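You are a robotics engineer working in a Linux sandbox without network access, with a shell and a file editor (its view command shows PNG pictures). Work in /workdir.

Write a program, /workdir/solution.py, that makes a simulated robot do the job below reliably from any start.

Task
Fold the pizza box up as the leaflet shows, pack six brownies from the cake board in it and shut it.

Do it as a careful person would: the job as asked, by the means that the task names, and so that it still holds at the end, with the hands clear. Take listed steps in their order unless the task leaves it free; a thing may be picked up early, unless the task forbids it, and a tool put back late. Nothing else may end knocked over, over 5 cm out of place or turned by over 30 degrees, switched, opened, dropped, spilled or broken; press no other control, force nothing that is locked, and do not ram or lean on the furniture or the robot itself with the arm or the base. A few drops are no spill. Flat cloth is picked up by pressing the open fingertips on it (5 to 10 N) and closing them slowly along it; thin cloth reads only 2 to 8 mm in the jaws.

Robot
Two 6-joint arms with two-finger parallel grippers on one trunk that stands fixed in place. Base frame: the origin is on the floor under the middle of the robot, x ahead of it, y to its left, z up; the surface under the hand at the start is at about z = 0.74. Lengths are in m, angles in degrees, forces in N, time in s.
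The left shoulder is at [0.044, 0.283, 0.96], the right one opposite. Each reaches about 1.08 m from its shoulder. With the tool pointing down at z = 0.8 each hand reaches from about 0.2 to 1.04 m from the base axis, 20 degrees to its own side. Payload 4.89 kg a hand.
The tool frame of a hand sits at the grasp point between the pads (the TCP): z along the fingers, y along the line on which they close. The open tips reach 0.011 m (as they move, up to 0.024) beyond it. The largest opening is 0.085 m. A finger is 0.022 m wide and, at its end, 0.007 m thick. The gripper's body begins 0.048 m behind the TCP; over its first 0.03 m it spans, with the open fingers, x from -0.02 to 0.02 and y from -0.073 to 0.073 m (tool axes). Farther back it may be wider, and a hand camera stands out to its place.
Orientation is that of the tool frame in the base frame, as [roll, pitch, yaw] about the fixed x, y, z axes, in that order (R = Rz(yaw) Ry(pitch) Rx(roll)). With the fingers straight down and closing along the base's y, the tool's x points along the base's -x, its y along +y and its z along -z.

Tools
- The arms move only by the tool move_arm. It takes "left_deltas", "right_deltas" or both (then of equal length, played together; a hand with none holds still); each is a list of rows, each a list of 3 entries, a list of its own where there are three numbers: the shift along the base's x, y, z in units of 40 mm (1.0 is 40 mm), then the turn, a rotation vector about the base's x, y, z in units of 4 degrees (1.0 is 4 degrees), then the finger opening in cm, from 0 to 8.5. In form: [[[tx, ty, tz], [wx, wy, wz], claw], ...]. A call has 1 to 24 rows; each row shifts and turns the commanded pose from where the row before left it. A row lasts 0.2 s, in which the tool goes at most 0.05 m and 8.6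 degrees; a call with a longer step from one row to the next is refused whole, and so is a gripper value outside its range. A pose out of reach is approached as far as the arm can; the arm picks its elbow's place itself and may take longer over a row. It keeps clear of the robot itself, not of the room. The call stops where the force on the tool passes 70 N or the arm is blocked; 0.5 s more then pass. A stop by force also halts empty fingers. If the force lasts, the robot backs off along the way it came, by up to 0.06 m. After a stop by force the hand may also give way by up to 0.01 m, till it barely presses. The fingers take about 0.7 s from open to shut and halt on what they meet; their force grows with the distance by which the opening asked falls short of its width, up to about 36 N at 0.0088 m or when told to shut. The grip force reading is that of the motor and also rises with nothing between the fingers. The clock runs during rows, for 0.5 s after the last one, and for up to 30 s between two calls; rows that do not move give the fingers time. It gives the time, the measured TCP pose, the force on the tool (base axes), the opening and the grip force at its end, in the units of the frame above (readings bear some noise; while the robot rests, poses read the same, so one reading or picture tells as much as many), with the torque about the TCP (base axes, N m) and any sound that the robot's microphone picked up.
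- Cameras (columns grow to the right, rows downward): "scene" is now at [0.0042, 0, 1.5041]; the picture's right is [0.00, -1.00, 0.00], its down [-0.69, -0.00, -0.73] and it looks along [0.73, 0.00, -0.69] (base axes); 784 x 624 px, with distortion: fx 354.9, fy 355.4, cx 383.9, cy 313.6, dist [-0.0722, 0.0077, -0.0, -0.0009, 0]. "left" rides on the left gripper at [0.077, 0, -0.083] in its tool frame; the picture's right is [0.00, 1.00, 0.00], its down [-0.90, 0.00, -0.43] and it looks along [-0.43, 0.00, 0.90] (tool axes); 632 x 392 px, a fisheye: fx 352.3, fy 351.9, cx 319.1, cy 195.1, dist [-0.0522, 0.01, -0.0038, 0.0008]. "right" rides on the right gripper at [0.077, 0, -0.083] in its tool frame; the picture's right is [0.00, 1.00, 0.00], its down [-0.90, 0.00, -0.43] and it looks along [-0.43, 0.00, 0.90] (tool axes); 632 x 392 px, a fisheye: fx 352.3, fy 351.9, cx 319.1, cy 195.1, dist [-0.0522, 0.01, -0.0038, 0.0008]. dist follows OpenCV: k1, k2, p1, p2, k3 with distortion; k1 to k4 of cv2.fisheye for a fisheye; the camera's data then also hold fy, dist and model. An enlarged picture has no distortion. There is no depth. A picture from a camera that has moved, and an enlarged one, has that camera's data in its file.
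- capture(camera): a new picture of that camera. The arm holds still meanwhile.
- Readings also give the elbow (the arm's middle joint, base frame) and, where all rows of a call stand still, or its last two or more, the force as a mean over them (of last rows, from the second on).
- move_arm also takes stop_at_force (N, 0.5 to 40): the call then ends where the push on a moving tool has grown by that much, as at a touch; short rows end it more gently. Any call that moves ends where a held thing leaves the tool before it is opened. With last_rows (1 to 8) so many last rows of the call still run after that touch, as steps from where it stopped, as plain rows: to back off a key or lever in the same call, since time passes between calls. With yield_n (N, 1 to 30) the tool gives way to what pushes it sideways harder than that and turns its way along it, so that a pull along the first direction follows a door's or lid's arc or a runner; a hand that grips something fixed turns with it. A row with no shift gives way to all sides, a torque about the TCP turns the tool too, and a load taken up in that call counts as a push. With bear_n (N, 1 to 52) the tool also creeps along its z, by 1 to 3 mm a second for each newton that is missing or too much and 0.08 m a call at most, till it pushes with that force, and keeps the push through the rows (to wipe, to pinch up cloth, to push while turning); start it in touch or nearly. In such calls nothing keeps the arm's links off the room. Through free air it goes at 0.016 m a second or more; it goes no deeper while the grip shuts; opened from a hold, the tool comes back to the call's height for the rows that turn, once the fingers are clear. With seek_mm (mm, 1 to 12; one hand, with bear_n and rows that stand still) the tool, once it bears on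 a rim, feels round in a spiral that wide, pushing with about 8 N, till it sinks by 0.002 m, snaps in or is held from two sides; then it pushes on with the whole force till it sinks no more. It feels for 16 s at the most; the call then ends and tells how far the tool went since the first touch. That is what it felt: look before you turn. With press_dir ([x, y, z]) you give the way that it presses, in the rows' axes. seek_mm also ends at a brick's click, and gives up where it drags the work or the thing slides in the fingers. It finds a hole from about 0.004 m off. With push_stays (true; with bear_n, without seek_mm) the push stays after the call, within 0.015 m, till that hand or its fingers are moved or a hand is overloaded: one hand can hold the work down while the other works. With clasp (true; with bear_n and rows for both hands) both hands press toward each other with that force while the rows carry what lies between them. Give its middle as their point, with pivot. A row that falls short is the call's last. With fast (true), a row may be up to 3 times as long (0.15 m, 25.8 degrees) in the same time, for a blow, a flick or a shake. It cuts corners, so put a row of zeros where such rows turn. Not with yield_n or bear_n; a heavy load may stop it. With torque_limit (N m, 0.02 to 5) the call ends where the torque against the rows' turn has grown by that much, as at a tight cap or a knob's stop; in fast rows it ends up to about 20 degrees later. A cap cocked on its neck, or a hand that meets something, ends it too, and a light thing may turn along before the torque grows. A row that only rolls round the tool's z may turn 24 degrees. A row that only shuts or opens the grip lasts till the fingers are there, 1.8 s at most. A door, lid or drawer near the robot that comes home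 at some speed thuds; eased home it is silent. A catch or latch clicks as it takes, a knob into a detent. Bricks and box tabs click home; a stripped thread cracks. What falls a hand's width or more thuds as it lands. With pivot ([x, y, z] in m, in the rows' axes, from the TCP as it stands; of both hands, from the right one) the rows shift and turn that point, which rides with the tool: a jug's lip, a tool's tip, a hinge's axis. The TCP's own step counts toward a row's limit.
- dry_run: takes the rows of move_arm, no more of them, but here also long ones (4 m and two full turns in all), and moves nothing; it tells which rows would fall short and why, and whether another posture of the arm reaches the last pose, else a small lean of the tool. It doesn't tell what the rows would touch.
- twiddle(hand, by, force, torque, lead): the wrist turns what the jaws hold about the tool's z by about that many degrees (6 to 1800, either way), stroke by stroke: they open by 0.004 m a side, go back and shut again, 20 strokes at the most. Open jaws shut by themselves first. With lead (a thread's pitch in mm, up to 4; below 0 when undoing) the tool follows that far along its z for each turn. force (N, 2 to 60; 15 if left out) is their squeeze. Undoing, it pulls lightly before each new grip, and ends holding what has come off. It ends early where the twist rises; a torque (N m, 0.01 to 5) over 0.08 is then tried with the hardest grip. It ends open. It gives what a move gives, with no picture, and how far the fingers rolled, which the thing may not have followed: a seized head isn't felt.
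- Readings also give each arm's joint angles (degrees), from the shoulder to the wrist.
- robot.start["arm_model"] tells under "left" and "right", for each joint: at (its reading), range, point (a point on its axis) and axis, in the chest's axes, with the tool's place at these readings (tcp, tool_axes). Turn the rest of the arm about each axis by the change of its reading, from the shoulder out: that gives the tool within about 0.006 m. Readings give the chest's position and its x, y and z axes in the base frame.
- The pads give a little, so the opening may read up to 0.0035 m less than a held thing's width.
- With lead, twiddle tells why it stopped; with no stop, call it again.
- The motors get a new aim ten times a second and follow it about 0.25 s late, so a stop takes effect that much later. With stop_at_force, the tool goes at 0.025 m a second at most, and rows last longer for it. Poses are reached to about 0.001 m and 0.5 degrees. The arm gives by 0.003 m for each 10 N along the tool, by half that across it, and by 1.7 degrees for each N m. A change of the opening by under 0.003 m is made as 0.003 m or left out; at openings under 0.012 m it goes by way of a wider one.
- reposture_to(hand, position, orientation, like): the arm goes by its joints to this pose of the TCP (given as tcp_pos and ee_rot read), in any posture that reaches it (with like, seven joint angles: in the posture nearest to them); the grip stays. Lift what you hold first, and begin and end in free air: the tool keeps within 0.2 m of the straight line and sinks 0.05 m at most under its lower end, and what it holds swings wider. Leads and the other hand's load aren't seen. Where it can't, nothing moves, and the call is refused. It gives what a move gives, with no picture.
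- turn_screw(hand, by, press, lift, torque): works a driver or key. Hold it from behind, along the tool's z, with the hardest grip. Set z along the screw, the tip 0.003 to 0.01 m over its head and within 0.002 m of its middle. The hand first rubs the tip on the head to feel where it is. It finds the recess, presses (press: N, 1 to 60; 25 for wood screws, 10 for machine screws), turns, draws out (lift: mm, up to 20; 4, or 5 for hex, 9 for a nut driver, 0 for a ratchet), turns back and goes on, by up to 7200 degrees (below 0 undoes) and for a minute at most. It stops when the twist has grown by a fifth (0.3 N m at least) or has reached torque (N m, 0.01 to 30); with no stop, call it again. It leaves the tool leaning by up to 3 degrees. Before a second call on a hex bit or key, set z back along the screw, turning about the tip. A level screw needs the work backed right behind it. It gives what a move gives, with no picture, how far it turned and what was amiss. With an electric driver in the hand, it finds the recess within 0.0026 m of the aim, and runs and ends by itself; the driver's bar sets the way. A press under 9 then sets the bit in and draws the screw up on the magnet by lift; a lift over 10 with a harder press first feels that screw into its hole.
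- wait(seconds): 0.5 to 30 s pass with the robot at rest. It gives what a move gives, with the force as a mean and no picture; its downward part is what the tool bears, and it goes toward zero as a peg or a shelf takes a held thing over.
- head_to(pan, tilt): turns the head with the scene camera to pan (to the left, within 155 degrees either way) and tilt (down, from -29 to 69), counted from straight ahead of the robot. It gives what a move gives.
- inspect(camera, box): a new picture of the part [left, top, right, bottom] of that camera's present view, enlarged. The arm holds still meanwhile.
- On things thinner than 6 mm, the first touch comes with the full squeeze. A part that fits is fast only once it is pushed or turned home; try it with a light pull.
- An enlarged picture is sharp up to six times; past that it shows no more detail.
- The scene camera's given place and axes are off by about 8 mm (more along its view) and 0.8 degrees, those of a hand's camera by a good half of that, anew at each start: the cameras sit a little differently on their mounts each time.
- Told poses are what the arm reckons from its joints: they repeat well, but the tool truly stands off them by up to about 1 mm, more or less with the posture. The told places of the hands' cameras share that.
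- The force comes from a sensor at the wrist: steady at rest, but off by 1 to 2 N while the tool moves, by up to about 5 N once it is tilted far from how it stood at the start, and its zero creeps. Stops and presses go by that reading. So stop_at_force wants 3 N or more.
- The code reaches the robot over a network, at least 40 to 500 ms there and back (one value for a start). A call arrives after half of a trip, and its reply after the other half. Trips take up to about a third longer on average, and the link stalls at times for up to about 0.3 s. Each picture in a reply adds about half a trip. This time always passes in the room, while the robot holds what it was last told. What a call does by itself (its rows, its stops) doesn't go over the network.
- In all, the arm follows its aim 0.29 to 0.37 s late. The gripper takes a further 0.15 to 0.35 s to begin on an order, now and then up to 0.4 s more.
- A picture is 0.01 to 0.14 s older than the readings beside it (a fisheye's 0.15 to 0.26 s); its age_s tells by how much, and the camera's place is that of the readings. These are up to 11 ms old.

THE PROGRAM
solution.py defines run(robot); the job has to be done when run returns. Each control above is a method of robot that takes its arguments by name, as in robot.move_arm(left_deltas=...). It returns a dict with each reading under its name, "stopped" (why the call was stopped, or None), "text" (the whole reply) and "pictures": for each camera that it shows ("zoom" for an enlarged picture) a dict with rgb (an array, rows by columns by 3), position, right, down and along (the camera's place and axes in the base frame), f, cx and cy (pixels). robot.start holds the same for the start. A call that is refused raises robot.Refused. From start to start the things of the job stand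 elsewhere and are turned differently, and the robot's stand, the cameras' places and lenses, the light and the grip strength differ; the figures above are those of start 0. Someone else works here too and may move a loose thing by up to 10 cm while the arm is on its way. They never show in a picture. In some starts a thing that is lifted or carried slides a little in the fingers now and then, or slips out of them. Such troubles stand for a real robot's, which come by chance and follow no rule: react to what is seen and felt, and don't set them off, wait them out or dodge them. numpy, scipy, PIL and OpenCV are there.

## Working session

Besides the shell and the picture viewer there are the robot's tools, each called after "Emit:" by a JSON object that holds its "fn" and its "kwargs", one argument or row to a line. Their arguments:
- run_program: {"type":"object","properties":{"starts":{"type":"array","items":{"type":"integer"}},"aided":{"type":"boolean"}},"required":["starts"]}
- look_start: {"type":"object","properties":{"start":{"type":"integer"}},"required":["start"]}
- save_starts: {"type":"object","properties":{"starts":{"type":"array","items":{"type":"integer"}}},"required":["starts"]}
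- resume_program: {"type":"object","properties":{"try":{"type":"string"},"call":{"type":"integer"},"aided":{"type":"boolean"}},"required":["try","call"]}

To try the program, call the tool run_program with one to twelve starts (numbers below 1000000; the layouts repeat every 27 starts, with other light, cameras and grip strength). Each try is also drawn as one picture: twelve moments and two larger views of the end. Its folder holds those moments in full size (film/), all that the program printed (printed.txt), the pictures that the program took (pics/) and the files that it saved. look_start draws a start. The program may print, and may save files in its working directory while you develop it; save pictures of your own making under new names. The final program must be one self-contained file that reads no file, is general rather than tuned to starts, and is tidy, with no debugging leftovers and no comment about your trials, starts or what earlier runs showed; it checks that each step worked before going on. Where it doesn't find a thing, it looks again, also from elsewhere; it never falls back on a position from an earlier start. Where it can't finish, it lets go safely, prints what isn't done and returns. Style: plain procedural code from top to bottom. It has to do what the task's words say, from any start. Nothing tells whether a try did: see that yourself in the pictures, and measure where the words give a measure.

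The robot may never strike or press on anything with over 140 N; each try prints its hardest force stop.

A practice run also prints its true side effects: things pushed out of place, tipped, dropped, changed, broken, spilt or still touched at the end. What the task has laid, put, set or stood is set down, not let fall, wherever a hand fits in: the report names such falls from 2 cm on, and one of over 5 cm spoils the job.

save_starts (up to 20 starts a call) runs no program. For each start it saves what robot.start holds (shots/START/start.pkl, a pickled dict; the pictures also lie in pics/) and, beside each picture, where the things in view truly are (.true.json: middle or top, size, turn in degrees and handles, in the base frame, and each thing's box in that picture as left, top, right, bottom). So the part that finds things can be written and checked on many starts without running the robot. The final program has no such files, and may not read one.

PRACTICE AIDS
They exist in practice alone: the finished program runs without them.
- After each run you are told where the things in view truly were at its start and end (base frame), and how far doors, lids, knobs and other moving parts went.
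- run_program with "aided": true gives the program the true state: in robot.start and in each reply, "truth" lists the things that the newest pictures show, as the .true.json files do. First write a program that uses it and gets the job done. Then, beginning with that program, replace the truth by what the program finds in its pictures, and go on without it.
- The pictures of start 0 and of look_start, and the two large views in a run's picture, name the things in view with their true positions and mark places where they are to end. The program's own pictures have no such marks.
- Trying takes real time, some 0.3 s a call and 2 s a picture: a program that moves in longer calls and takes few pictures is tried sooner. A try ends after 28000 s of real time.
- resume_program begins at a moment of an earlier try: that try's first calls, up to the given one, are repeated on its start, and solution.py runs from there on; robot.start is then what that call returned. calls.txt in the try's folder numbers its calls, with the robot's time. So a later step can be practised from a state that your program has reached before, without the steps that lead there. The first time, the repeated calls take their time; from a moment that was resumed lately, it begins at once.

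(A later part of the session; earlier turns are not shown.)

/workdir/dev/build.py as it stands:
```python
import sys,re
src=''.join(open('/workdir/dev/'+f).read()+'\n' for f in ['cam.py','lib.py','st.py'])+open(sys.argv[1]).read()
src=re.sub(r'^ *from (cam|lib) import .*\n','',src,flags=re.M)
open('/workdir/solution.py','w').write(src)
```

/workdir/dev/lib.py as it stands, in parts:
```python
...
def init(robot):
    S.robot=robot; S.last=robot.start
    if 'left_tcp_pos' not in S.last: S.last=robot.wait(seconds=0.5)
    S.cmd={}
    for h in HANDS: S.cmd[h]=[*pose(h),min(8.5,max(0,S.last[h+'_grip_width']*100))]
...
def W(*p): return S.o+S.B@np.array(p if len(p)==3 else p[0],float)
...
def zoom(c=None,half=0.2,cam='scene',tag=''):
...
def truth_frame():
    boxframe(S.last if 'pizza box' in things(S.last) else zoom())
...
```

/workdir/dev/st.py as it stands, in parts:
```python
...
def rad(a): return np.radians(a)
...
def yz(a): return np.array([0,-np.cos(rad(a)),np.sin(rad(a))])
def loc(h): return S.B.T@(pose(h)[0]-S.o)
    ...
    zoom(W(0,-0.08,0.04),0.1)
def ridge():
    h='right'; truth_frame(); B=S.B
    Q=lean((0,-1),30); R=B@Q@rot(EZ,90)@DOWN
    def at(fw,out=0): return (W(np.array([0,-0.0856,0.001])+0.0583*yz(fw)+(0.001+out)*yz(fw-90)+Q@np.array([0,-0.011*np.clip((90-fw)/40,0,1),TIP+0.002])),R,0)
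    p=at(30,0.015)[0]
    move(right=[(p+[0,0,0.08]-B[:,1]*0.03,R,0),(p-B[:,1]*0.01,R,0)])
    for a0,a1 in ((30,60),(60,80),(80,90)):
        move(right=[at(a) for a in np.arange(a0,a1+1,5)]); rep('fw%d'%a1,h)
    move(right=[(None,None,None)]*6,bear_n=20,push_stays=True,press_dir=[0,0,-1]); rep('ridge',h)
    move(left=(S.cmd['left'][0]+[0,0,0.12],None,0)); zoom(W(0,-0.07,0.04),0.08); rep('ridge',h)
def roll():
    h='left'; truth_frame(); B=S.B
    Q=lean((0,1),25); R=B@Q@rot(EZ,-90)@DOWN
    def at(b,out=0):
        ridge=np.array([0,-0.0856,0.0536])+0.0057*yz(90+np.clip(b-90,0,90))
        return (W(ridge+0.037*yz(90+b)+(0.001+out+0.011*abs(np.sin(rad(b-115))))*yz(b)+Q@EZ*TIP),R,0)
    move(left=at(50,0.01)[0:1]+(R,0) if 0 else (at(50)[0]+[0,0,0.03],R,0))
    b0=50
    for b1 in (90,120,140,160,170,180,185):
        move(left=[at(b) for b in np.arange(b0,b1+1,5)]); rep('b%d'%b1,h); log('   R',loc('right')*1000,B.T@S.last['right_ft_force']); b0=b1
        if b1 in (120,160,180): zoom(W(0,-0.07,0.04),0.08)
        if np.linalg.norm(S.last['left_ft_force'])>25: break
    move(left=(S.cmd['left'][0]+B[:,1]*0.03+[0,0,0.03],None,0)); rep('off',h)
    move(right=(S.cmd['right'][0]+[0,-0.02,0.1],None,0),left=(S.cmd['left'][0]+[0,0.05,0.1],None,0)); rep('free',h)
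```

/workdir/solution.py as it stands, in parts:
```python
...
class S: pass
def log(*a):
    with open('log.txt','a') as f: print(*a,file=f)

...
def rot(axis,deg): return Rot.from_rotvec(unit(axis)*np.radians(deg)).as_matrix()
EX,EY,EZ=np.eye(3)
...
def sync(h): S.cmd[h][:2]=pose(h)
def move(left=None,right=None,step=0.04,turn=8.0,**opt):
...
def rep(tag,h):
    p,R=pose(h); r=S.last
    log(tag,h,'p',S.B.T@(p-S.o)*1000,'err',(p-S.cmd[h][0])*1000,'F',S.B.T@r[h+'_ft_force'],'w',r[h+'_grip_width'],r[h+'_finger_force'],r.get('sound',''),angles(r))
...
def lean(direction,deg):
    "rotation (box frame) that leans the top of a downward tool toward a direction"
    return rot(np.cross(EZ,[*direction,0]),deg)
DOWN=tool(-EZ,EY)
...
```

```bash
cd /workdir; X="lbe|rbe" ./l zoom 3: 
```

```text
/workdir/runs/027_start6 6
box [739.7 190.9 740. ] -11.915184656520196
box [740.  190.6 740. ] -11.945935526997998
seated right p [-101.2 -184.3   24.2]  F [-4.9  0.4  0.2] w 0.0 16.4  {lfe: 82.2, rfe: 84.7, ls: 79.4, rs: 79.3, box: ([-0.0, 0.0, 1.0], -12.0, 0)}
A right p [ -85.6 -161.4   87.8]  F [-0.  -0.3 -0.2] w 0.0 15.9  {lfe: 82.2, rfe: 84.7, ls: 79.4, rs: 79.3, iw: 0.5, box: ([1.0, 1.0, 1.0], -11.0, 0)}
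rel right p [-100.6 -161.1   87.9]  F [ 0.4 -1.  -0.4] w 0.0 16.8  {lfe: 82.2, rfe: 84.7, ls: 79.4, rs: 79.3, iw: 0.5, box: ([1.0, 1.0, 1.0], -11.0, 0)}
box [741.1 191.1 740. ] -11.186597114649329
seated right p [-102.7 -184.6   23.9]  F [-7.3 -0.5  2.2] w 0.0 16.1  {lfe: 82.2, rfe: 84.7, iw: 0.5, ls: 79.4, rs: 79.3, box: ([-0.0, -0.0, 1.0], -11.0, 0)}
A right p [-101.9 -162.1   86.1]  F [-6.9 -1.6 -1.6] w 0.0 16.4  {fw: 36.3, lfe: 82.2, wt: 4.7, rfe: 84.7, iw: 3.6, ls: 79.4, rs: 79.3, box: ([-0.0, -0.0, 1.0], -11.0, 0)}
B right p [-101.7  -88.9  122.4]  F [-4.5 -1.6 -0.5] w 0.0 9.8  {fw: 84.7, wt: 4.7, iw: 3.6, lfe: 88.4, rfe: 88.3, ls: 79.4, rs: 78.7, box: ([1.0, 0.0, 1.0], -11.0, 0)}
rel right p [-114.9  -88.7  123.2]  F [ 0.4 -0.8 -0.5] w 0.0 16.1  {fw: 39.5, wt: 0.8, lfe: 82.3, rfe: 84.8, iw: 1.1, ls: 79.4, rs: 78.7, box: ([1.0, 0.0, 1.0], -11.0, 0)}
  SHORT left 0.0157
box [741.6 191.1 740. ] -11.09825708718549
grip right p [ -26.4 -171.9   71.7]  F [ 2.1 -0.6  0.6] w 0.0024 14.5  {iw: -0.3, fw: 39.3, lfe: 82.3, ls: 79.4, box: ([0.0, -0.0, 1.0], -11.0, 0)}
bend right p [ -26.3 -114.6   65.5]  F [2.  0.3 3. ] w 0.0024 14.8  {iw: 91.6, wt: 11.3, fw: 16.6, lfe: 82.3, ls: 79.4, box: ([0.0, -0.0, 1.0], -11.0, 0)}
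back right p [ -26.5 -142.6   84.3]  F [ 2.4 -2.6  1.7] w 0.0024 14.2  {iw: 49.3, wt: 2.1, fw: 30.8, lfe: 82.3, ls: 79.4, box: ([0.0, -0.0, 1.0], -11.0, 0)}
free right p [ -44.2 -148.5  130. ]  F [-0.3 -0.6  0.6] w 0.03 0.1  {iw: 45.8, ls: 79.4, rs: 78.7, wt: 1.3, lfe: 82.3, box: ([1.0, 0.0, 1.0], -11.0, 0)}
box [742.7 191.2 740. ] -11.05881995408699
fw60 right p [   2.  -135.4   70.4]  F [ 0.7 -2.7  0. ] w 0.0 10.4  {iw: 45.8, wt: 1.3, fw: 61.3, rfe: 84.8, lfe: 82.5, box: ([0.0, -0.0, 1.0], -11.0, 0)}
fw80 right p [   1.5 -111.7   80.6]  F [ 1.4 -2.5  0.2] w 0.0 10.0  {wt: 1.3, iw: 45.8, fw: 81.5, rfe: 87.5, lfe: 87.6, box: ([0.0, -0.0, 1.0], -11.0, 0)}
fw90 right p [  2.2 -99.3  83.1]  F [ 1.1 -2.4  0.6] w 0.0 10.0  {wt: 1.5, iw: 45.9, fw: 90.3, rfe: 90.1, lfe: 90.1, box: ([0.0, -0.0, 1.0], -11.0, 0)}
ridge right p [  2.1 -98.   81. ]  F [-1.9 -0.7 21.2] w 0.0 10.0  {wt: 4.2, iw: 57.6, fw: 89.6, rfe: 90.2, lfe: 89.5, box: ([0.0, -0.0, 1.0], -11.0, 0)}
  SHORT left 0.0122
ridge right p [  2.1 -97.7  81. ]  F [-3.1 -1.7 20.6] w 0.0 9.8  {wt: 4.3, iw: 57.6, fw: 89.9, rfe: 90.7, lfe: 89.8, ls: 79.4, box: ([0.0, -0.0, 1.0], -11.0, 0)}
box [742.7 191.1 740. ] -11.11208407563994
b90 left p [ -0.1 -39.5  88.7]  F [ 0.6 -2.4  3.9] w 0.0 10.2  {wt: 6.4, iw: 80.8, fw: 91.0, rfe: 92.7, lfe: 93.2, ls: 79.5, rs: 79.4, box: ([0.0, -0.0, 1.0], -11.0, 0)}
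   R [  3.  -97.7  79.5] [-0.7 -1.2 20.1]
b120 left p [ -0.3 -40.6  74.1]  F [-4.5 -3.8 21.6] w 0.0 10.6  {wt: 5.8, iw: 99.7, fw: 90.8, rfe: 91.2, lfe: 91.6, ls: 81.5, rs: 81.3, box: ([0.0, -0.0, 1.0], -11.0, 0)}
   R [  3.1 -98.6  79. ] [ 0.1 -3.  19.6]
b140 left p [  0.2 -40.9  63.7]  F [-2.2  4.3 20. ] w 0.0 10.2  {wt: 15.1, iw: 105.8, fw: 90.4, rfe: 90.8, lfe: 90.8, rs: 83.1, ls: 83.2, box: ([0.0, -0.0, 1.0], -11.0, 0)}
   R [  3.1 -98.1  78.9] [ 0.2 -1.9 19.3]
b160 left p [  0.2 -44.4  58.6]  F [-5.1 10.  27. ] w 0.0 10.4  {wt: 26.0, iw: 108.8, fw: 89.2, rfe: 89.4, lfe: 89.4, rs: 84.5, ls: 84.5, box: ([0.0, -0.0, 1.0], -11.0, 0)}
   R [  3.1 -98.3  78.8] [ 1.1 -2.2 18.4]
off left p [ -0.2 -19.1  75.6]  F [ 0.6  0.2 -0.2] w 0.0 10.3  {wt: 21.2, iw: 74.6, fw: 90.2, rfe: 90.9, lfe: 90.6, ls: 85.3, rs: 84.6, box: ([0.0, -0.0, 1.0], -11.0, 0)}
  SHORT right 0.014
free left p [-10.   29.6 175.3]  F [ 0.6  0.1 -0.8] w 0.0 16.2  {iw: 61.6, wt: 12.8, fw: 51.8, rfe: 84.9, lfe: 84.0, ls: 85.3, box: ([1.0, 3.0, 1.0], -11.0, 0)}
```

View /workdir/o.jpg

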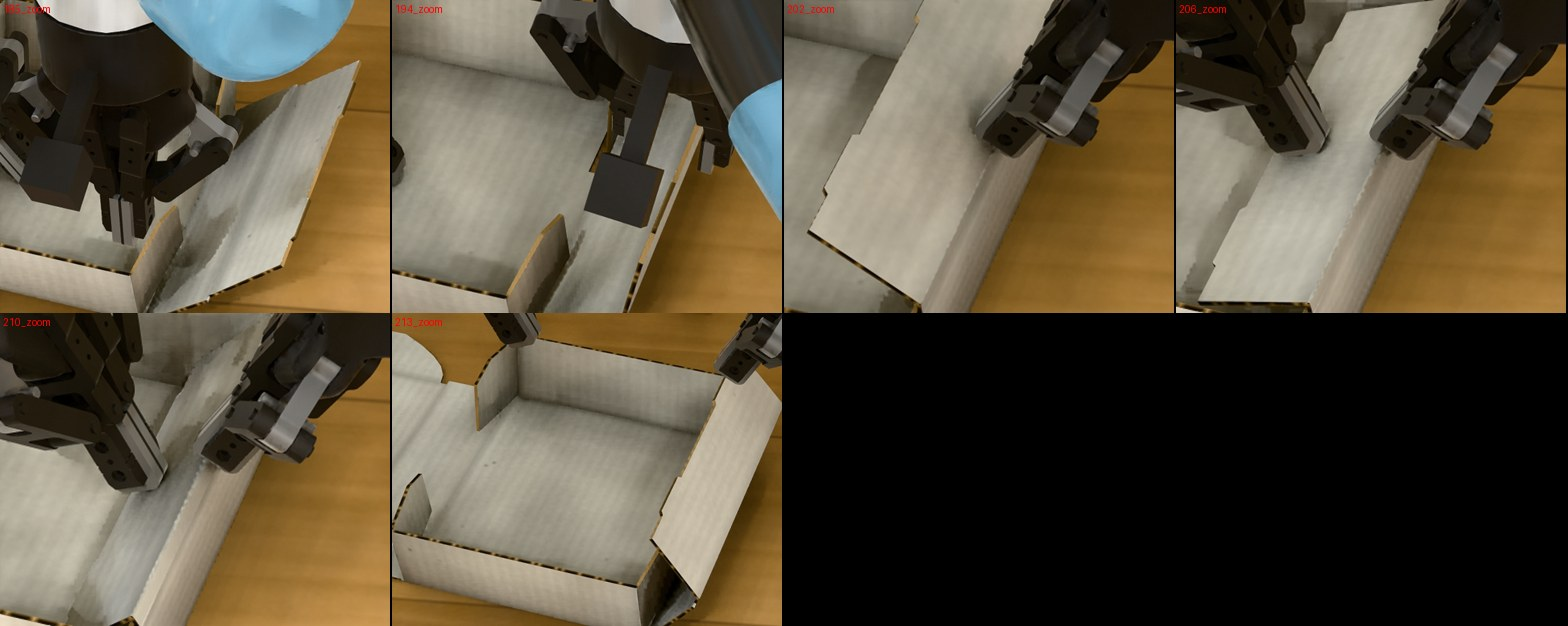

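```bash
cd /workdir; tail -22 runs/027_start6/calls.txt | cut -c1-150; sed -i "s/>25: break/>48: break/; s/for b1 in (90,120,140,160,170,180,185):/for b1 in (120,140,150,160,170,180,185):/; s/if b1 in (120,160,180)/if b1 in (170,185)/" dev/st.py; cat > dev/e7.py <<'E'
def run(robot):
    init(robot); zoom(np.array([0.74,0.19,0.76])); truth_frame(); roll(); zoom(W(0,0,0.03),0.13)
E
python dev/build.py dev/e7.py
```

```text
153 310.1 s move_arm
154 312.7 s move_arm
155 314.3 s move_arm
156 315.6 s move_arm
157 316.0 s inspect
158 320.1 s move_arm
159 322.5 s move_arm
160 324.5 s move_arm
161 326.1 s move_arm
162 328.2 s move_arm
163 329.9 s move_arm
164 330.1 s inspect
165 333.7 s move_arm
166 336.5 s move_arm
167 338.9 s move_arm
168 339.2 s inspect
169 341.3 s move_arm
170 343.3 s move_arm
171 343.6 s inspect
172 345.1 s move_arm
173 347.7 s move_arm
174 348.0 s inspect
```

Emit:
{"fn": "resume_program", "kwargs": {
  "try": "027_start6",
  "call": 164,
  "aided": true
}}

```text
start 6: the program ran to its end; ended at 354 s after 15 calls; force stops 0; side effects: none; picture: runs/028_start6/film.png
truly, at the start (base frame, m): pizza box middle [0.77, 0.167, 0.741], turned -30.0 degrees; brownie middle [0.804, -0.132, 0.76], turned -87.0 degrees; pizza box inside top [0.77, 0.168, 0.742], turned -30.0 degrees; brownie middle [0.644, -0.132, 0.76], turned -86.0 degrees; brownie middle [0.724, -0.21, 0.76], turned -91.0 degrees; brownie middle [0.804, -0.21, 0.76], turned -90.0 degrees; brownie middle [0.724, -0.132, 0.76], turned -90.0 degrees; brownie middle [0.644, -0.21, 0.76], turned -92.0 degrees; folded teal t-shirt middle [0.735, -0.399, 0.771], turned -89.0 degrees; folded teal t-shirt middle [0.745, -0.395, 0.75], turned -91.0 degrees; pizza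 box left side middle [0.663, 0.228, 0.741], turned to 0.0 degrees (shut 90.0, open 0.0); pizza box left back ear middle [0.719, 0.324, 0.741], turned to 0.0 degrees (shut 90.0, open 0.0); pizza box left front ear middle [0.608, 0.13, 0.741], turned to -0.0 degrees (shut 90.0, open 0.0); pizza box back wall middle [0.825, 0.264, 0.741], turned to -0.0 degrees (shut 90.0, open 0.0); cake board middle [0.724, -0.171, 0.745], turned -90.0 degrees; pizza box front wall middle [0.714, 0.07, 0.741], turned to -0.0 degrees (shut 90.0, open 0.0)
truly, at the end (base frame, m): pizza box middle [0.743, 0.194, 0.741], turned -11.0 degrees; brownie middle [0.804, -0.132, 0.76], turned -87.0 degrees; pizza box inside top [0.744, 0.195, 0.742], turned -11.0 degrees; brownie middle [0.644, -0.132, 0.76], turned -86.0 degrees; brownie middle [0.724, -0.21, 0.76], turned -91.0 degrees; brownie middle [0.804, -0.21, 0.76], turned -90.0 degrees; brownie middle [0.724, -0.132, 0.76], turned -90.0 degrees; brownie middle [0.644, -0.21, 0.76], turned -92.0 degrees; pizza box inner wall middle [0.724, 0.1, 0.801], turned to 66.9 degrees (shut 90.0, open 0.0); pizza box wall top middle [0.72, 0.078, 0.786], turned to 32.7 degrees (shut 90.0, open 0.0); pizza box front wall middle [0.723, 0.094, 0.762], turned to 51.9 degrees (shut 90.0, open 0.0); pizza box right front ear middle [0.798, 0.096, 0.772], turned to 84.8 degrees (shut 90.0, open 0.0); pizza box left front ear middle [0.659, 0.124, 0.769], turned to 84.4 degrees (shut 90.0, open 0.0); pizza box left side middle [0.647, 0.213, 0.768], turned to 85.8 degrees (shut 90.0, open 0.0); pizza box left back ear middle [0.692, 0.292, 0.769], turned to 82.5 degrees (shut 90.0, open 0.0); pizza box right back ear middle [0.832, 0.263, 0.772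], turned to 84.4 degrees (shut 90.0, open 0.0)
truly, parts that move: pizza box left side turns from 90 (shut) to 0 (open) degrees: 0 at the start, 0 to 88.3 on the way, 85.8 at the end; pizza box left back ear turns from 90 (shut) to 0 (open) degrees: 0 at the start, 0 to 82.6 on the way, 82.5 at the end; pizza box left front ear turns from 90 (shut) to 0 (open) degrees: -0 at the start, -0 to 92.1 on the way, 84.4 at the end; pizza box back wall turns from 90 (shut) to 0 (open) degrees: -0 at the start, -0 to -0 on the way, 0 at the end; pizza box front wall turns from 90 (shut) to 0 (open) degrees: -0 at the start, -0.1 to 90.9 on the way, 51.9 at the end; pizza box inner wall turns from 90 (shut) to 0 (open) degrees: 0.1 at the start, -0.3 to 115.8 on the way, 66.9 at the end; pizza box wall top turns from 90 (shut) to 0 (open) degrees: -0 at the start, -0 to 64 on the way, 32.7 at the end; pizza box right front ear turns from 90 (shut) to 0 (open) degrees: 84.7 at the start, 84.7 to 91.6 on the way, 84.8 at the end
```

```bash
cd /workdir; X="lbe|rbe" ./l zoom 1: 
```

```text
/workdir/runs/028_start6 4
box [742.7 191.1 740. ] -11.11208407563994
box [742.7 191.1 740. ] -11.11208407563994
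b120 left p [  1.  -40.4  76.4]  F [-9.1 -4.4 28. ] w 0.0 9.9  {wt: 5.7, iw: 96.7, fw: 90.9, rfe: 91.6, lfe: 92.1, rs: 81.0, ls: 81.1, box: ([0.0, -0.0, 1.0], -11.0, 0)}
   R [  3.1 -98.6  78.9] [ 0.8 -2.  18.9]
b140 left p [  1.8 -40.9  64.7]  F [-4.5  3.7 22. ] w 0.0 10.6  {wt: 14.4, iw: 104.2, fw: 90.5, rfe: 90.9, lfe: 91.0, rs: 82.9, ls: 82.9, box: ([0.0, -0.0, 1.0], -11.0, 0)}
   R [  3.2 -98.2  78.8] [ 0.8 -0.8 19.2]
b150 left p [  2.  -42.9  61.2]  F [-3.   4.6 23.1] w 0.0 9.3  {wt: 20.9, iw: 107.1, fw: 89.7, rfe: 90.1, lfe: 90.1, rs: 83.9, ls: 83.9, box: ([0.0, -0.0, 1.0], -11.0, 0)}
   R [  3.1 -98.4  78.7] [ 1.1 -1.8 19.1]
b160 left p [  2.7 -45.   56.2]  F [-1.5  9.4 21.9] w 0.0 9.7  {wt: 30.4, iw: 108.8, fw: 89.1, rfe: 89.4, lfe: 89.4, rs: 85.0, ls: 85.0, box: ([0.0, -0.0, 1.0], -11.0, 0)}
   R [  3.2 -98.1  78.5] [ 0.9 -1.1 18.6]
b170 left p [  2.6 -47.8  50. ]  F [-0.5 11.  17.2] w 0.0 10.0  {wt: 42.4, iw: 110.2, fw: 89.1, rfe: 89.4, lfe: 89.4, rs: 86.2, ls: 86.2, box: ([0.0, -0.0, 1.0], -11.0, 0)}
   R [  3.3 -97.2  78. ] [ 0.9 -0.3 18.2]
b180 left p [  1.9 -55.2  41. ]  F [2.  7.2 5.2] w 0.0 9.5  {iw: 113.1, wt: 59.0, fw: 89.7, rfe: 89.9, lfe: 89.9, rs: 87.6, ls: 87.6, box: ([0.0, -0.0, 1.0], -11.0, 0)}
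   R [  3.5 -97.7  75.9] [-0.2 -1.  17.5]
b185 left p [  1.1 -59.4  38.4]  F [2.1 4.6 1.6] w 0.0 9.9  {iw: 115.8, wt: 64.0, fw: 90.2, rfe: 90.0, lfe: 90.0, rs: 88.3, ls: 88.3, box: ([0.0, -0.0, 1.0], -11.0, 0)}
   R [  3.5 -97.3  75.4] [-0.4 -0.9 19.3]
off left p [  0.9 -32.1  67.4]  F [ 1.   0.5 -0.4] w 0.0 16.0  {wt: 56.1, iw: 67.0, fw: 90.5, rfe: 90.0, lfe: 90.0, rs: 88.1, ls: 88.2, box: ([0.0, -0.0, 1.0], -11.0, 0)}
  SHORT right 0.0169
free left p [ -8.5  17.7 167. ]  F [ 1.2  0.1 -0.3] w 0.0 16.7  {iw: 66.9, wt: 32.7, fw: 51.9, rfe: 84.8, lfe: 84.4, ls: 85.8, box: ([-0.0, 3.0, 1.0], -11.0, 0)}
```

View /workdir/o.jpg

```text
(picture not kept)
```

```bash
cd /workdir; python - <<'E'
s=open('dev/st.py').read()
i=s.index('def ridge():')
s=s[:i]+'''def ridge():
    h='right'; truth_frame(); B=S.B
    Q=lean((0,-1),8); R=B@Q@rot(EZ,90)@DOWN
    def at(fw): 
        k=np.clip((fw-50)/40,0,1)
        edge=np.array([0,-0.0856,0.001])+0.0583*yz(fw)+0.008*k*yz(fw+47)+0.001*yz(fw-43)
        return (W(edge+Q@np.array([0,-0.011,TIP])),R,0)
    p=at(30)[0]
    move(right=[(p+[0,0,0.08]-B[:,1]*0.03,R,0),(p-B[:,1]*0.02,R,0)])
    for a0,a1 in ((30,80),(80,90)):
        move(right=[at(a) for a in np.arange(a0,a1+1,5)]); rep('fw%d'%a1,h)
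    move(right=[(None,None,None)]*8,bear_n=25,push_stays=True,press_dir=[0,0,-1]); rep('ridge',h)
    move(left=(S.cmd['left'][0]+[0,0,0.12],None,0)); zoom(W(0,-0.07,0.04),0.08); rep('ridge',h)
def roll():
    h='left'; truth_frame(); B=S.B
    Q=lean((0,1),35); R=B@Q@rot(EZ,-90)@DOWN
    def at(b,out=0):
        ridge=np.array([0,-0.0856,0.0536])+0.0057*yz(90+np.clip(b-100,0,80))
        return (W(ridge+0.039*yz(90+b)+(0.001+out+0.011*abs(np.sin(rad(b-125))))*yz(b)+Q@EZ*TIP),R,0)
    move(left=(at(60)[0]+[0,0,0.03],R,0))
    b0=60
    for b1 in (120,140,160,170,180,185):
        move(left=[at(b) for b in np.arange(b0,b1+1,5)]); rep('b%d'%b1,h); log('   R',loc('right')*1000,B.T@S.last['right_ft_force']); b0=b1
        if np.linalg.norm(S.last['left_ft_force'])>48: break
    move(right=[(None,None,None)]*8,bear_n=45,push_stays=True,press_dir=[0,0,-1]); rep('ridge','right')
    zoom(W(0,-0.07,0.04),0.08)
    for i in range(3):
        move(left=(S.cmd['left'][0]-B[:,1]*0.002,None,0)); rep('in',h)
        if np.linalg.norm(S.last['left_ft_force'])>15: break
    move(left=(S.cmd['left'][0]+B[:,1]*0.03+[0,0,0.03],None,0)); rep('off',h)
    move(right=(S.cmd['right'][0]+[0,-0.02,0.1],None,0),left=(S.cmd['left'][0]+[0,0.05,0.1],None,0)); rep('free',h)
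'''
open('dev/st.py','w').write(s)
open('dev/e7.py','w').write('''def run(robot):
    init(robot); zoom(np.array([0.74,0.19,0.76])); truth_frame(); ridge(); roll(); zoom(W(0,0,0.03),0.13)
''')
E
python dev/build.py dev/e7.py && python -c "import ast;ast.parse(open('/workdir/solution.py').read())" && echo ok
```

```text
ok
```

Emit:
{"fn": "resume_program", "kwargs": {
  "try": "027_start6",
  "call": 157,
  "aided": true
}}

```text
start 6: the program ran to its end; ended at 356 s after 23 calls; force stops 0; side effects: none; picture: runs/029_start6/film.png
truly, at the start (base frame, m): pizza box middle [0.77, 0.167, 0.741], turned -30.0 degrees; brownie middle [0.804, -0.132, 0.76], turned -87.0 degrees; pizza box inside top [0.77, 0.168, 0.742], turned -30.0 degrees; brownie middle [0.644, -0.132, 0.76], turned -86.0 degrees; brownie middle [0.724, -0.21, 0.76], turned -91.0 degrees; brownie middle [0.804, -0.21, 0.76], turned -90.0 degrees; brownie middle [0.724, -0.132, 0.76], turned -90.0 degrees; brownie middle [0.644, -0.21, 0.76], turned -92.0 degrees; folded teal t-shirt middle [0.735, -0.399, 0.771], turned -89.0 degrees; folded teal t-shirt middle [0.745, -0.395, 0.75], turned -91.0 degrees; pizza box left side middle [0.663, 0.228, 0.741], turned to 0.0 degrees (shut 90.0, open 0.0); pizza box left back ear middle [0.719, 0.324, 0.741], turned to 0.0 degrees (shut 90.0, open 0.0); pizza box left front ear middle [0.608, 0.13, 0.741], turned to -0.0 degrees (shut 90.0, open 0.0); pizza box back wall middle [0.825, 0.264, 0.741], turned to -0.0 degrees (shut 90.0, open 0.0); cake board middle [0.724, -0.171, 0.745], turned -90.0 degrees; pizza box front wall middle [0.714, 0.07, 0.741], turned to -0.0 degrees (shut 90.0, open 0.0)
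truly, at the end (base frame, m): pizza box middle [0.744, 0.187, 0.741], turned -11.0 degrees; brownie middle [0.804, -0.132, 0.76], turned -87.0 degrees; pizza box inside top [0.744, 0.189, 0.743], turned -11.0 degrees; brownie middle [0.644, -0.132, 0.76], turned -86.0 degrees; brownie middle [0.724, -0.21, 0.76], turned -91.0 degrees; brownie middle [0.804, -0.21, 0.76], turned -90.0 degrees; brownie middle [0.724, -0.132, 0.76], turned -90.0 degrees; brownie middle [0.644, -0.21, 0.76], turned -92.0 degrees; pizza box inner wall middle [0.725, 0.094, 0.798], turned to 64.8 degrees (shut 90.0, open 0.0); pizza box wall top middle [0.72, 0.071, 0.785], turned to 40.2 degrees (shut 90.0, open 0.0); pizza box front wall middle [0.723, 0.087, 0.762], turned to 51.3 degrees (shut 90.0, open 0.0); pizza box right front ear middle [0.798, 0.089, 0.772], turned to 84.8 degrees (shut 90.0, open 0.0); pizza box left front ear middle [0.659, 0.117, 0.769], turned to 84.2 degrees (shut 90.0, open 0.0); pizza box left back ear middle [0.692, 0.286, 0.77], turned to 82.5 degrees (shut 90.0, open 0.0); pizza box left side middle [0.647, 0.207, 0.768], turned to 85.7 degrees (shut 90.0, open 0.0); pizza box right back ear middle [0.832, 0.257, 0.772], turned to 84.3 degrees (shut 90.0, open 0.0)
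truly, parts that move: pizza box left side turns from 90 (shut) to 0 (open) degrees: 0 at the start, 0 to 88.5 on the way, 85.7 at the end; pizza box left back ear turns from 90 (shut) to 0 (open) degrees: 0 at the start, 0 to 82.6 on the way, 82.5 at the end; pizza box left front ear turns from 90 (shut) to 0 (open) degrees: -0 at the start, -0 to 90 on the way, 84.2 at the end; pizza box back wall turns from 90 (shut) to 0 (open) degrees: -0 at the start, -0 to -0 on the way, 0 at the end; pizza box front wall turns from 90 (shut) to 0 (open) degrees: -0 at the start, -0.1 to 89.7 on the way, 51.3 at the end; pizza box inner wall turns from 90 (shut) to 0 (open) degrees: 0.1 at the start, -0.3 to 111.4 on the way, 64.8 at the end; pizza box wall top turns from 90 (shut) to 0 (open) degrees: -0 at the start, -0 to 72.7 on the way, 40.2 at the end; pizza box right front ear turns from 90 (shut) to 0 (open) degrees: 84.7 at the start, 84.7 to 91 on the way, 84.8 at the end
```

```bash
cd /workdir; X="lbe|rbe" ./l zoom 1: 
```

```text
/workdir/runs/029_start6 4
box [742.7 191.2 740. ] -11.05881995408699
box [742.7 191.2 740. ] -11.05881995408699
fw80 right p [  -0.  -107.5   86.4]  F [ 0.8 -2.2  0. ] w 0.0 16.0  {iw: 46.0, wt: 1.4, fw: 79.7, rfe: 87.0, lfe: 87.2, box: ([0.0, -0.0, 1.0], -11.0, 0)}
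fw90 right p [ -0.3 -94.8  88.6]  F [-0.1 -2.   0.4] w 0.0 10.2  {iw: 46.0, wt: 1.4, fw: 89.5, rfe: 89.5, lfe: 89.5, box: ([0.0, -0.0, 1.0], -11.0, 0)}
ridge right p [  0.  -92.6  83.5]  F [-3.4 -1.  24.3] w 0.0 10.2  {wt: 7.8, iw: 75.9, fw: 88.8, rfe: 90.3, lfe: 89.3, box: ([0.0, -0.0, 1.0], -11.0, 0)}
  SHORT left 0.0124
ridge right p [  0.1 -92.1  83.4]  F [-4.3 -0.7 25.2] w 0.0 10.2  {wt: 8.4, iw: 76.1, fw: 89.2, rfe: 91.0, lfe: 90.0, ls: 79.5, box: ([0.0, -0.0, 1.0], -11.0, 0)}
box [742.7 191.1 740. ] -11.11208407563994
b120 left p [ -0.4 -34.4  71.4]  F [-4.5 -1.4 21.9] w 0.0 9.8  {wt: 8.8, iw: 99.6, fw: 89.7, rfe: 89.8, lfe: 89.6, ls: 81.3, rs: 82.0, box: ([0.0, -0.0, 1.0], -11.0, 0)}
   R [  0.3 -91.5  82.9] [-2.1  4.7 23.7]
b140 left p [  0.2 -38.2  59.9]  F [-2.7  2.4 20.1] w 0.0 9.9  {wt: 17.3, iw: 105.9, fw: 89.3, rfe: 89.5, lfe: 89.5, ls: 83.1, rs: 83.2, box: ([0.0, -0.0, 1.0], -11.0, 0)}
   R [  0.3 -91.   82.7] [-1.8  4.4 24.1]
b160 left p [  0.5 -41.8  53.7]  F [-3.8  9.7 23.3] w 0.0 9.6  {wt: 26.4, iw: 108.7, fw: 89.1, rfe: 89.4, lfe: 89.4, rs: 84.5, ls: 84.5, box: ([0.0, -0.0, 2.0], -11.0, 1)}
   R [  0.5 -91.4  82.4] [-1.4  3.3 23.4]
b170 left p [  0.9 -45.9  49.1]  F [-3.2 11.  20.3] w 0.0 10.1  {wt: 37.6, iw: 109.8, fw: 89.1, rfe: 89.4, lfe: 89.4, rs: 85.7, ls: 85.7, box: ([1.0, -1.0, 4.0], -11.0, 2)}
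   R [  0.7 -91.7  81.8] [-1.7  1.5 24.4]
b180 left p [  1.4 -51.5  41.3]  F [ 2.2  9.2 10.4] w 0.0 10.0  {wt: 52.0, iw: 111.4, fw: 89.2, rfe: 89.5, lfe: 89.5, rs: 87.0, ls: 87.0, box: ([1.0, -2.0, 6.0], -11.0, 4)}
   R [  1.  -92.8  81.4] [-2.5 -0.5 23.2]
b185 left p [  0.9 -56.7  36.5]  F [2.5 4.8 2.5] w 0.0 9.6  {wt: 63.1, iw: 111.0, fw: 89.7, rfe: 89.8, lfe: 89.8, rs: 87.9, ls: 87.9, box: ([1.0, -2.0, 8.0], -11.0, 5)}
   R [  0.9 -92.9  80.4] [-2.6  0.2 22.9]
ridge right p [  1.2 -90.   79.3]  F [-5.8  1.3 43.9] w 0.0 10.3  {wt: 71.7, iw: 104.8, fw: 89.6, lfe: 89.7, rfe: 89.8, ls: 88.4, rs: 88.4, box: ([1.0, -2.0, 3.0], -11.0, 1)}
in left p [  0.6 -57.4  35.5]  F [2.9 8.  0. ] w 0.0 9.9  {wt: 71.7, iw: 104.8, fw: 89.6, lfe: 89.7, rfe: 89.7, ls: 88.4, rs: 88.4, box: ([2.0, -3.0, 3.0], -11.0, 1)}
in left p [  0.5 -58.   35.6]  F [ 4.  12.6 -0.4] w 0.0 10.4  {iw: 104.8, wt: 71.7, fw: 89.6, lfe: 89.7, rfe: 89.7, ls: 88.4, rs: 88.4, box: ([2.0, -3.0, 3.0], -11.0, 1)}
in left p [  0.6 -58.8  35.6]  F [ 2.8 15.2 -0.1] w 0.0 9.7  {iw: 105.0, wt: 71.7, fw: 89.6, lfe: 89.7, rfe: 89.7, ls: 88.4, rs: 88.4, box: ([2.0, -3.0, 3.0], -11.0, 1)}
off left p [ -0.8 -35.2  64.9]  F [ 1.1  0.1 -0.9] w 0.0 16.3  {wt: 72.7, iw: 104.1, fw: 89.5, rfe: 89.6, lfe: 89.6, ls: 88.5, rs: 88.5, box: ([2.0, -4.0, 1.0], -11.0, 0)}
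  SHORT right 0.0266
free left p [ -9.8  14.3 164.9]  F [ 1.1  0.3 -0.7] w 0.0 15.8  {iw: 64.8, wt: 40.2, fw: 51.3, rfe: 84.8, lfe: 84.2, ls: 85.7, box: ([2.0, -4.0, 1.0], -11.0, 0)}
```

View /workdir/o.jpg

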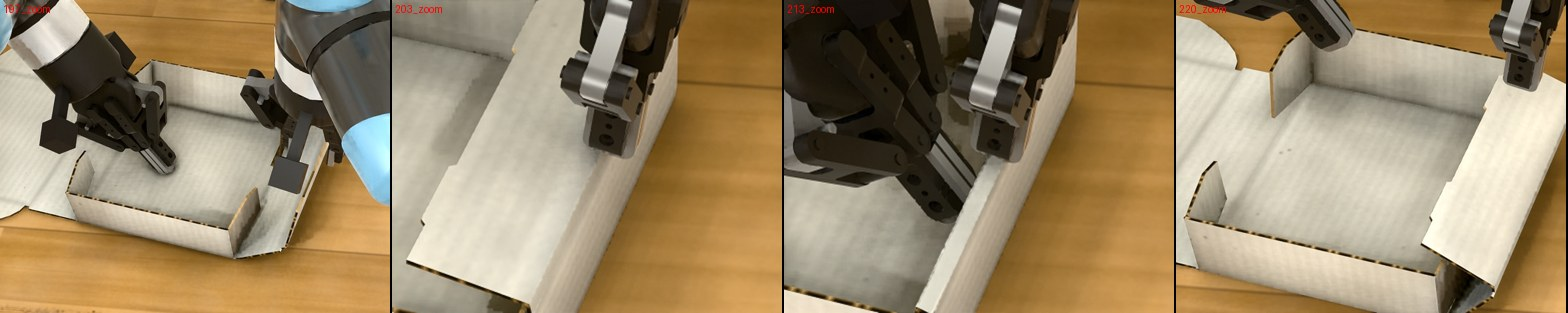

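```bash
cd /workdir; tail -24 runs/029_start6/calls.txt | cut -c1-60 | tr '\n' ';'; python - <<'E'
s=open('dev/st.py').read()
i=s.index("    move(right=[(None,None,None)]*8,bear_n=45")
s=s[:i]+'''    move(left=[(None,None,None)]*8,bear_n=10,push_stays=True,press_dir=list(-B[:,1])); rep('in',h)
    for f in (35,50):
        move(right=[(None,None,None)]*8,bear_n=f,push_stays=True,press_dir=[0,0,-1]); rep('ridge','right'); log(S.last['text'][-200:])
    zoom(W(0,-0.07,0.04),0.08)
    sync('left')
    move(left=(S.cmd['left'][0]+B[:,1]*0.03+[0,0,0.03],None,0)); rep('off',h)
    move(right=(S.cmd['right'][0]+[0,-0.02,0.1],None,0),left=(S.cmd['left'][0]+[0,0.05,0.1],None,0)); rep('free',h)
'''
open('dev/st.py','w').write(s)
open('dev/e7.py','w').write('''def run(robot):
    init(robot); zoom(np.array([0.74,0.19,0.76])); truth_frame(); roll(); zoom(W(0,0,0.03),0.13)
''')
E
python dev/build.py dev/e7.py && python -c "import ast;ast.parse(open('/workdir/solution.py').read())" && echo ok
```

```text
157 316.0 s inspect;158 316.4 s capture;159 316.9 s inspect;160 321.1 s move_arm;161 324.2 s move_arm;162 325.8 s move_arm;163 328.4 s move_arm;164 330.0 s move_arm;165 330.3 s inspect;166 333.9 s move_arm;167 337.4 s move_arm;168 339.4 s move_arm;169 341.4 s move_arm;170 343.0 s move_arm;171 344.6 s move_arm;172 346.1 s move_arm;173 348.6 s move_arm;174 348.9 s inspect;175 350.3 s move_arm;176 351.5 s move_arm;177 352.7 s move_arm;178 354.1 s move_arm;179 355.8 s move_arm;180 356.1 s inspect;ok
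```

Emit:
{"fn": "resume_program", "kwargs": {
  "try": "029_start6",
  "call": 165,
  "aided": true
}}

```text
start 6: the program ran to its end; ended at 361 s after 16 calls; force stops 0; side effects: none; picture: runs/030_start6/film.png
truly, at the start (base frame, m): pizza box middle [0.77, 0.167, 0.741], turned -30.0 degrees; brownie middle [0.804, -0.132, 0.76], turned -87.0 degrees; pizza box inside top [0.77, 0.168, 0.742], turned -30.0 degrees; brownie middle [0.644, -0.132, 0.76], turned -86.0 degrees; brownie middle [0.724, -0.21, 0.76], turned -91.0 degrees; brownie middle [0.804, -0.21, 0.76], turned -90.0 degrees; brownie middle [0.724, -0.132, 0.76], turned -90.0 degrees; brownie middle [0.644, -0.21, 0.76], turned -92.0 degrees; folded teal t-shirt middle [0.735, -0.399, 0.771], turned -89.0 degrees; folded teal t-shirt middle [0.745, -0.395, 0.75], turned -91.0 degrees; pizza box left side middle [0.663, 0.228, 0.741], turned to 0.0 degrees (shut 90.0, open 0.0); pizza box left back ear middle [0.719, 0.324, 0.741], turned to 0.0 degrees (shut 90.0, open 0.0); pizza box left front ear middle [0.608, 0.13, 0.741], turned to -0.0 degrees (shut 90.0, open 0.0); pizza box back wall middle [0.825, 0.264, 0.741], turned to -0.0 degrees (shut 90.0, open 0.0); cake board middle [0.724, -0.171, 0.745], turned -90.0 degrees; pizza box front wall middle [0.714, 0.07, 0.741], turned to -0.0 degrees (shut 90.0, open 0.0)
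truly, at the end (base frame, m): pizza box middle [0.744, 0.187, 0.741], turned -11.0 degrees; brownie middle [0.804, -0.132, 0.76], turned -87.0 degrees; pizza box inside top [0.744, 0.188, 0.743], turned -11.0 degrees; brownie middle [0.644, -0.132, 0.76], turned -86.0 degrees; brownie middle [0.724, -0.21, 0.76], turned -91.0 degrees; brownie middle [0.804, -0.21, 0.76], turned -90.0 degrees; brownie middle [0.724, -0.132, 0.76], turned -90.0 degrees; brownie middle [0.644, -0.21, 0.76], turned -92.0 degrees; pizza box inner wall middle [0.725, 0.094, 0.798], turned to 64.7 degrees (shut 90.0, open 0.0); pizza box wall top middle [0.72, 0.071, 0.785], turned to 40.6 degrees (shut 90.0, open 0.0); pizza box front wall middle [0.723, 0.087, 0.762], turned to 51.4 degrees (shut 90.0, open 0.0); pizza box right front ear middle [0.798, 0.089, 0.772], turned to 84.8 degrees (shut 90.0, open 0.0); pizza box left front ear middle [0.659, 0.116, 0.769], turned to 84.3 degrees (shut 90.0, open 0.0); pizza box left back ear middle [0.692, 0.285, 0.769], turned to 82.4 degrees (shut 90.0, open 0.0); pizza box left side middle [0.647, 0.206, 0.768], turned to 85.7 degrees (shut 90.0, open 0.0); pizza box right back ear middle [0.832, 0.256, 0.772], turned to 84.3 degrees (shut 90.0, open 0.0)
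truly, parts that move: pizza box left side turns from 90 (shut) to 0 (open) degrees: 0 at the start, 0 to 88.5 on the way, 85.7 at the end; pizza box left back ear turns from 90 (shut) to 0 (open) degrees: 0 at the start, 0 to 82.6 on the way, 82.4 at the end; pizza box left front ear turns from 90 (shut) to 0 (open) degrees: -0 at the start, -0 to 90.1 on the way, 84.3 at the end; pizza box back wall turns from 90 (shut) to 0 (open) degrees: -0 at the start, -0 to -0 on the way, 0 at the end; pizza box front wall turns from 90 (shut) to 0 (open) degrees: -0 at the start, -0 to 89.9 on the way, 51.4 at the end; pizza box inner wall turns from 90 (shut) to 0 (open) degrees: 45.8 at the start, 45.8 to 111.6 on the way, 64.7 at the end; pizza box right back ear turns from 90 (shut) to 0 (open) degrees: 84.4 at the start, 84.3 to 84.4 on the way, 84.3 at the end; pizza box right side turns from 90 (shut) to 0 (open) degrees: 78.7 at the start, 78.7 to 88.5 on the way, 88.5 at the end
```

```bash
cd /workdir; X="lbe|rbe" ./l zoom 1: | tail -22
```

```text
b160 left p [  0.7 -41.4  53.2]  F [-4.   9.3 24.8] w 0.0 10.4  {wt: 27.4, iw: 108.8, fw: 89.1, rfe: 89.4, lfe: 89.4, rs: 84.6, ls: 84.6, box: ([0.0, 0.0, 2.0], -11.0, 1)}
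   R [  0.3 -91.   82.4] [-2.3  4.3 23.7]
b170 left p [  1.3 -45.8  46.8]  F [-0.2  9.7 17.7] w 0.0 10.2  {wt: 40.0, iw: 110.0, fw: 89.1, rfe: 89.4, lfe: 89.4, rs: 86.0, ls: 86.0, box: ([0.0, -1.0, 5.0], -11.0, 2)}
   R [  0.5 -92.   82. ] [-2.4  1.5 24.1]
b180 left p [  1.1 -52.2  39.6]  F [2.5 8.2 8.2] w 0.0 10.5  {wt: 53.8, iw: 111.6, fw: 89.3, rfe: 89.5, lfe: 89.5, rs: 87.2, ls: 87.2, box: ([1.0, -2.0, 7.0], -11.0, 4)}
   R [  0.8 -92.8  81. ] [-3.1 -0.6 23.1]
b185 left p [  0.1 -56.4  35.1]  F [1.8 3.4 1.4] w 0.0 10.2  {wt: 64.8, iw: 110.1, fw: 89.7, lfe: 89.8, rfe: 89.8, ls: 88.0, rs: 88.0, box: ([1.0, -2.0, 8.0], -11.0, 4)}
   R [  0.7 -92.4  80.3] [-2.6  0.6 22.6]
in left p [  0.5 -58.4  34.5]  F [1.4 8.5 0.9] w 0.0 9.8  {wt: 71.4, iw: 105.0, fw: 89.6, lfe: 89.8, rfe: 89.8, ls: 88.4, rs: 88.4, box: ([1.0, -3.0, 8.0], -11.0, 5)}
ridge right p [  1.3 -91.9  79.6]  F [-5.  -1.1 34.5] w 0.0 10.3  {iw: 105.1, wt: 71.6, fw: 89.6, lfe: 89.7, rfe: 89.8, ls: 88.4, rs: 88.4, box: ([1.0, -3.0, 5.0], -11.0, 3)}
ts allow a turn about the tools z of: [220.0, -120.0]
chest position: [-0.0007, 0.0001, 0.96]
chest axes: [[1.0, 0.0, 0.0008], [0.0, 1.0, -0.0001], [-0.0008, 0.0001, 1.0]]
head pan, tilt: [5.5, 46.2]
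ridge right p [  1.5 -90.1  79.5]  F [-6.9 -0.3 49.9] w 0.0 9.8  {iw: 105.0, wt: 71.8, fw: 89.6, lfe: 89.7, rfe: 89.7, ls: 88.4, rs: 88.4, box: ([1.0, -4.0, 1.0], -11.0, 0)}
allow a turn about the tools z of: [220.0, -120.0]
chest position: [-0.0012, -0.0002, 0.9598]
chest axes: [[1.0, 0.0, 0.0013], [0.0, 1.0, -0.0001], [-0.0013, 0.0001, 1.0]]
head pan, tilt: [5.5, 46.2]
off left p [  0.1 -31.7  63.4]  F [ 1.1  0.1 -0.6] w 0.0 16.6  {wt: 72.7, iw: 104.2, fw: 89.5, rfe: 89.6, lfe: 89.6, ls: 88.5, rs: 88.5, box: ([2.0, -4.0, 1.0], -11.0, 0)}
  SHORT right 0.0298
free left p [ -9.8  17.3 163.2]  F [ 1.3  0.5 -0.3] w 0.0 15.8  {iw: 64.7, wt: 40.6, fw: 51.4, rfe: 84.8, lfe: 84.3, ls: 85.7, box: ([2.0, -4.0, 1.0], -11.0, 0)}
```

```bash
cd /workdir; python - <<'E'
s=open('dev/st.py').read()
i=s.index('def ridge():'); j=s.index('def roll():')
s=s[:i]+'''def ridge():
    h='right'; truth_frame(); B=S.B
    Q=lean((0,-1),30); R=B@Q@rot(EZ,90)@DOWN
    def at(fw,out=0): return (W(np.array([0,-0.0856,0.001])+0.0583*yz(fw)+(0.001+out)*yz(fw-90)+Q@np.array([0,-0.011*np.clip((90-fw)/40,0,1),TIP+0.002])),R,0)
    p=at(30,0.015)[0]
    move(right=[(p+[0,0,0.08]-B[:,1]*0.03,R,0),(p-B[:,1]*0.01,R,0)])
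    move(right=[at(a) for a in np.arange(30,91,5)]); rep('fw',h)
    move(right=[(None,None,None)]*6,bear_n=20,push_stays=True,press_dir=[0,0,-1]); rep('ridge',h)
    move(left=(S.cmd['left'][0]+[0,0,0.12],None,0)); zoom(W(0,-0.07,0.04),0.08); rep('ridge',h)
'''+s[j:]
i=s.index("    move(left=[(None,None,None)]*8,bear_n=10,push_stays=True")
s=s[:i]+'''    move(left=[(None,None,None)]*8,bear_n=8,push_stays=True,press_dir=list(-B[:,1])); rep('in',h)
    sync('right'); p,R,_=S.cmd['right']; c=p+R[:,2]*TIP
    def turned(a): Q=rot(B[:,0],-a); return (c+Q@(p-c),Q@R,None)
    for a0,a1,f in ((0,15,25),(15,30,35),(30,30,50)):
        sync('right'); dz=S.cmd['right'][0]-turned(a0)[0]
        move(right=[(turned(a)[0]+dz,*turned(a)[1:]) for a in np.linspace(a0,a1,7)[1:]],bear_n=f,push_stays=True,press_dir=[0,0,-1]); rep('ridge','right'); log([l for l in S.last['text'].splitlines() if 'sound' in l or 'click' in l or 'heard' in l])
    zoom(W(0,-0.07,0.04),0.08)
    sync('left')
    move(left=(S.cmd['left'][0]+B[:,1]*0.03+[0,0,0.03],None,0)); rep('off',h)
    move(right=(S.cmd['right'][0]+[0,-0.02,0.1],None,0),left=(S.cmd['left'][0]+[0,0.05,0.1],None,0)); rep('free',h)
'''
open('dev/st.py','w').write(s)
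E
python dev/build.py dev/e7.py && python -c "import ast;ast.parse(open('/workdir/solution.py').read())" && echo ok
```

```text
ok
```

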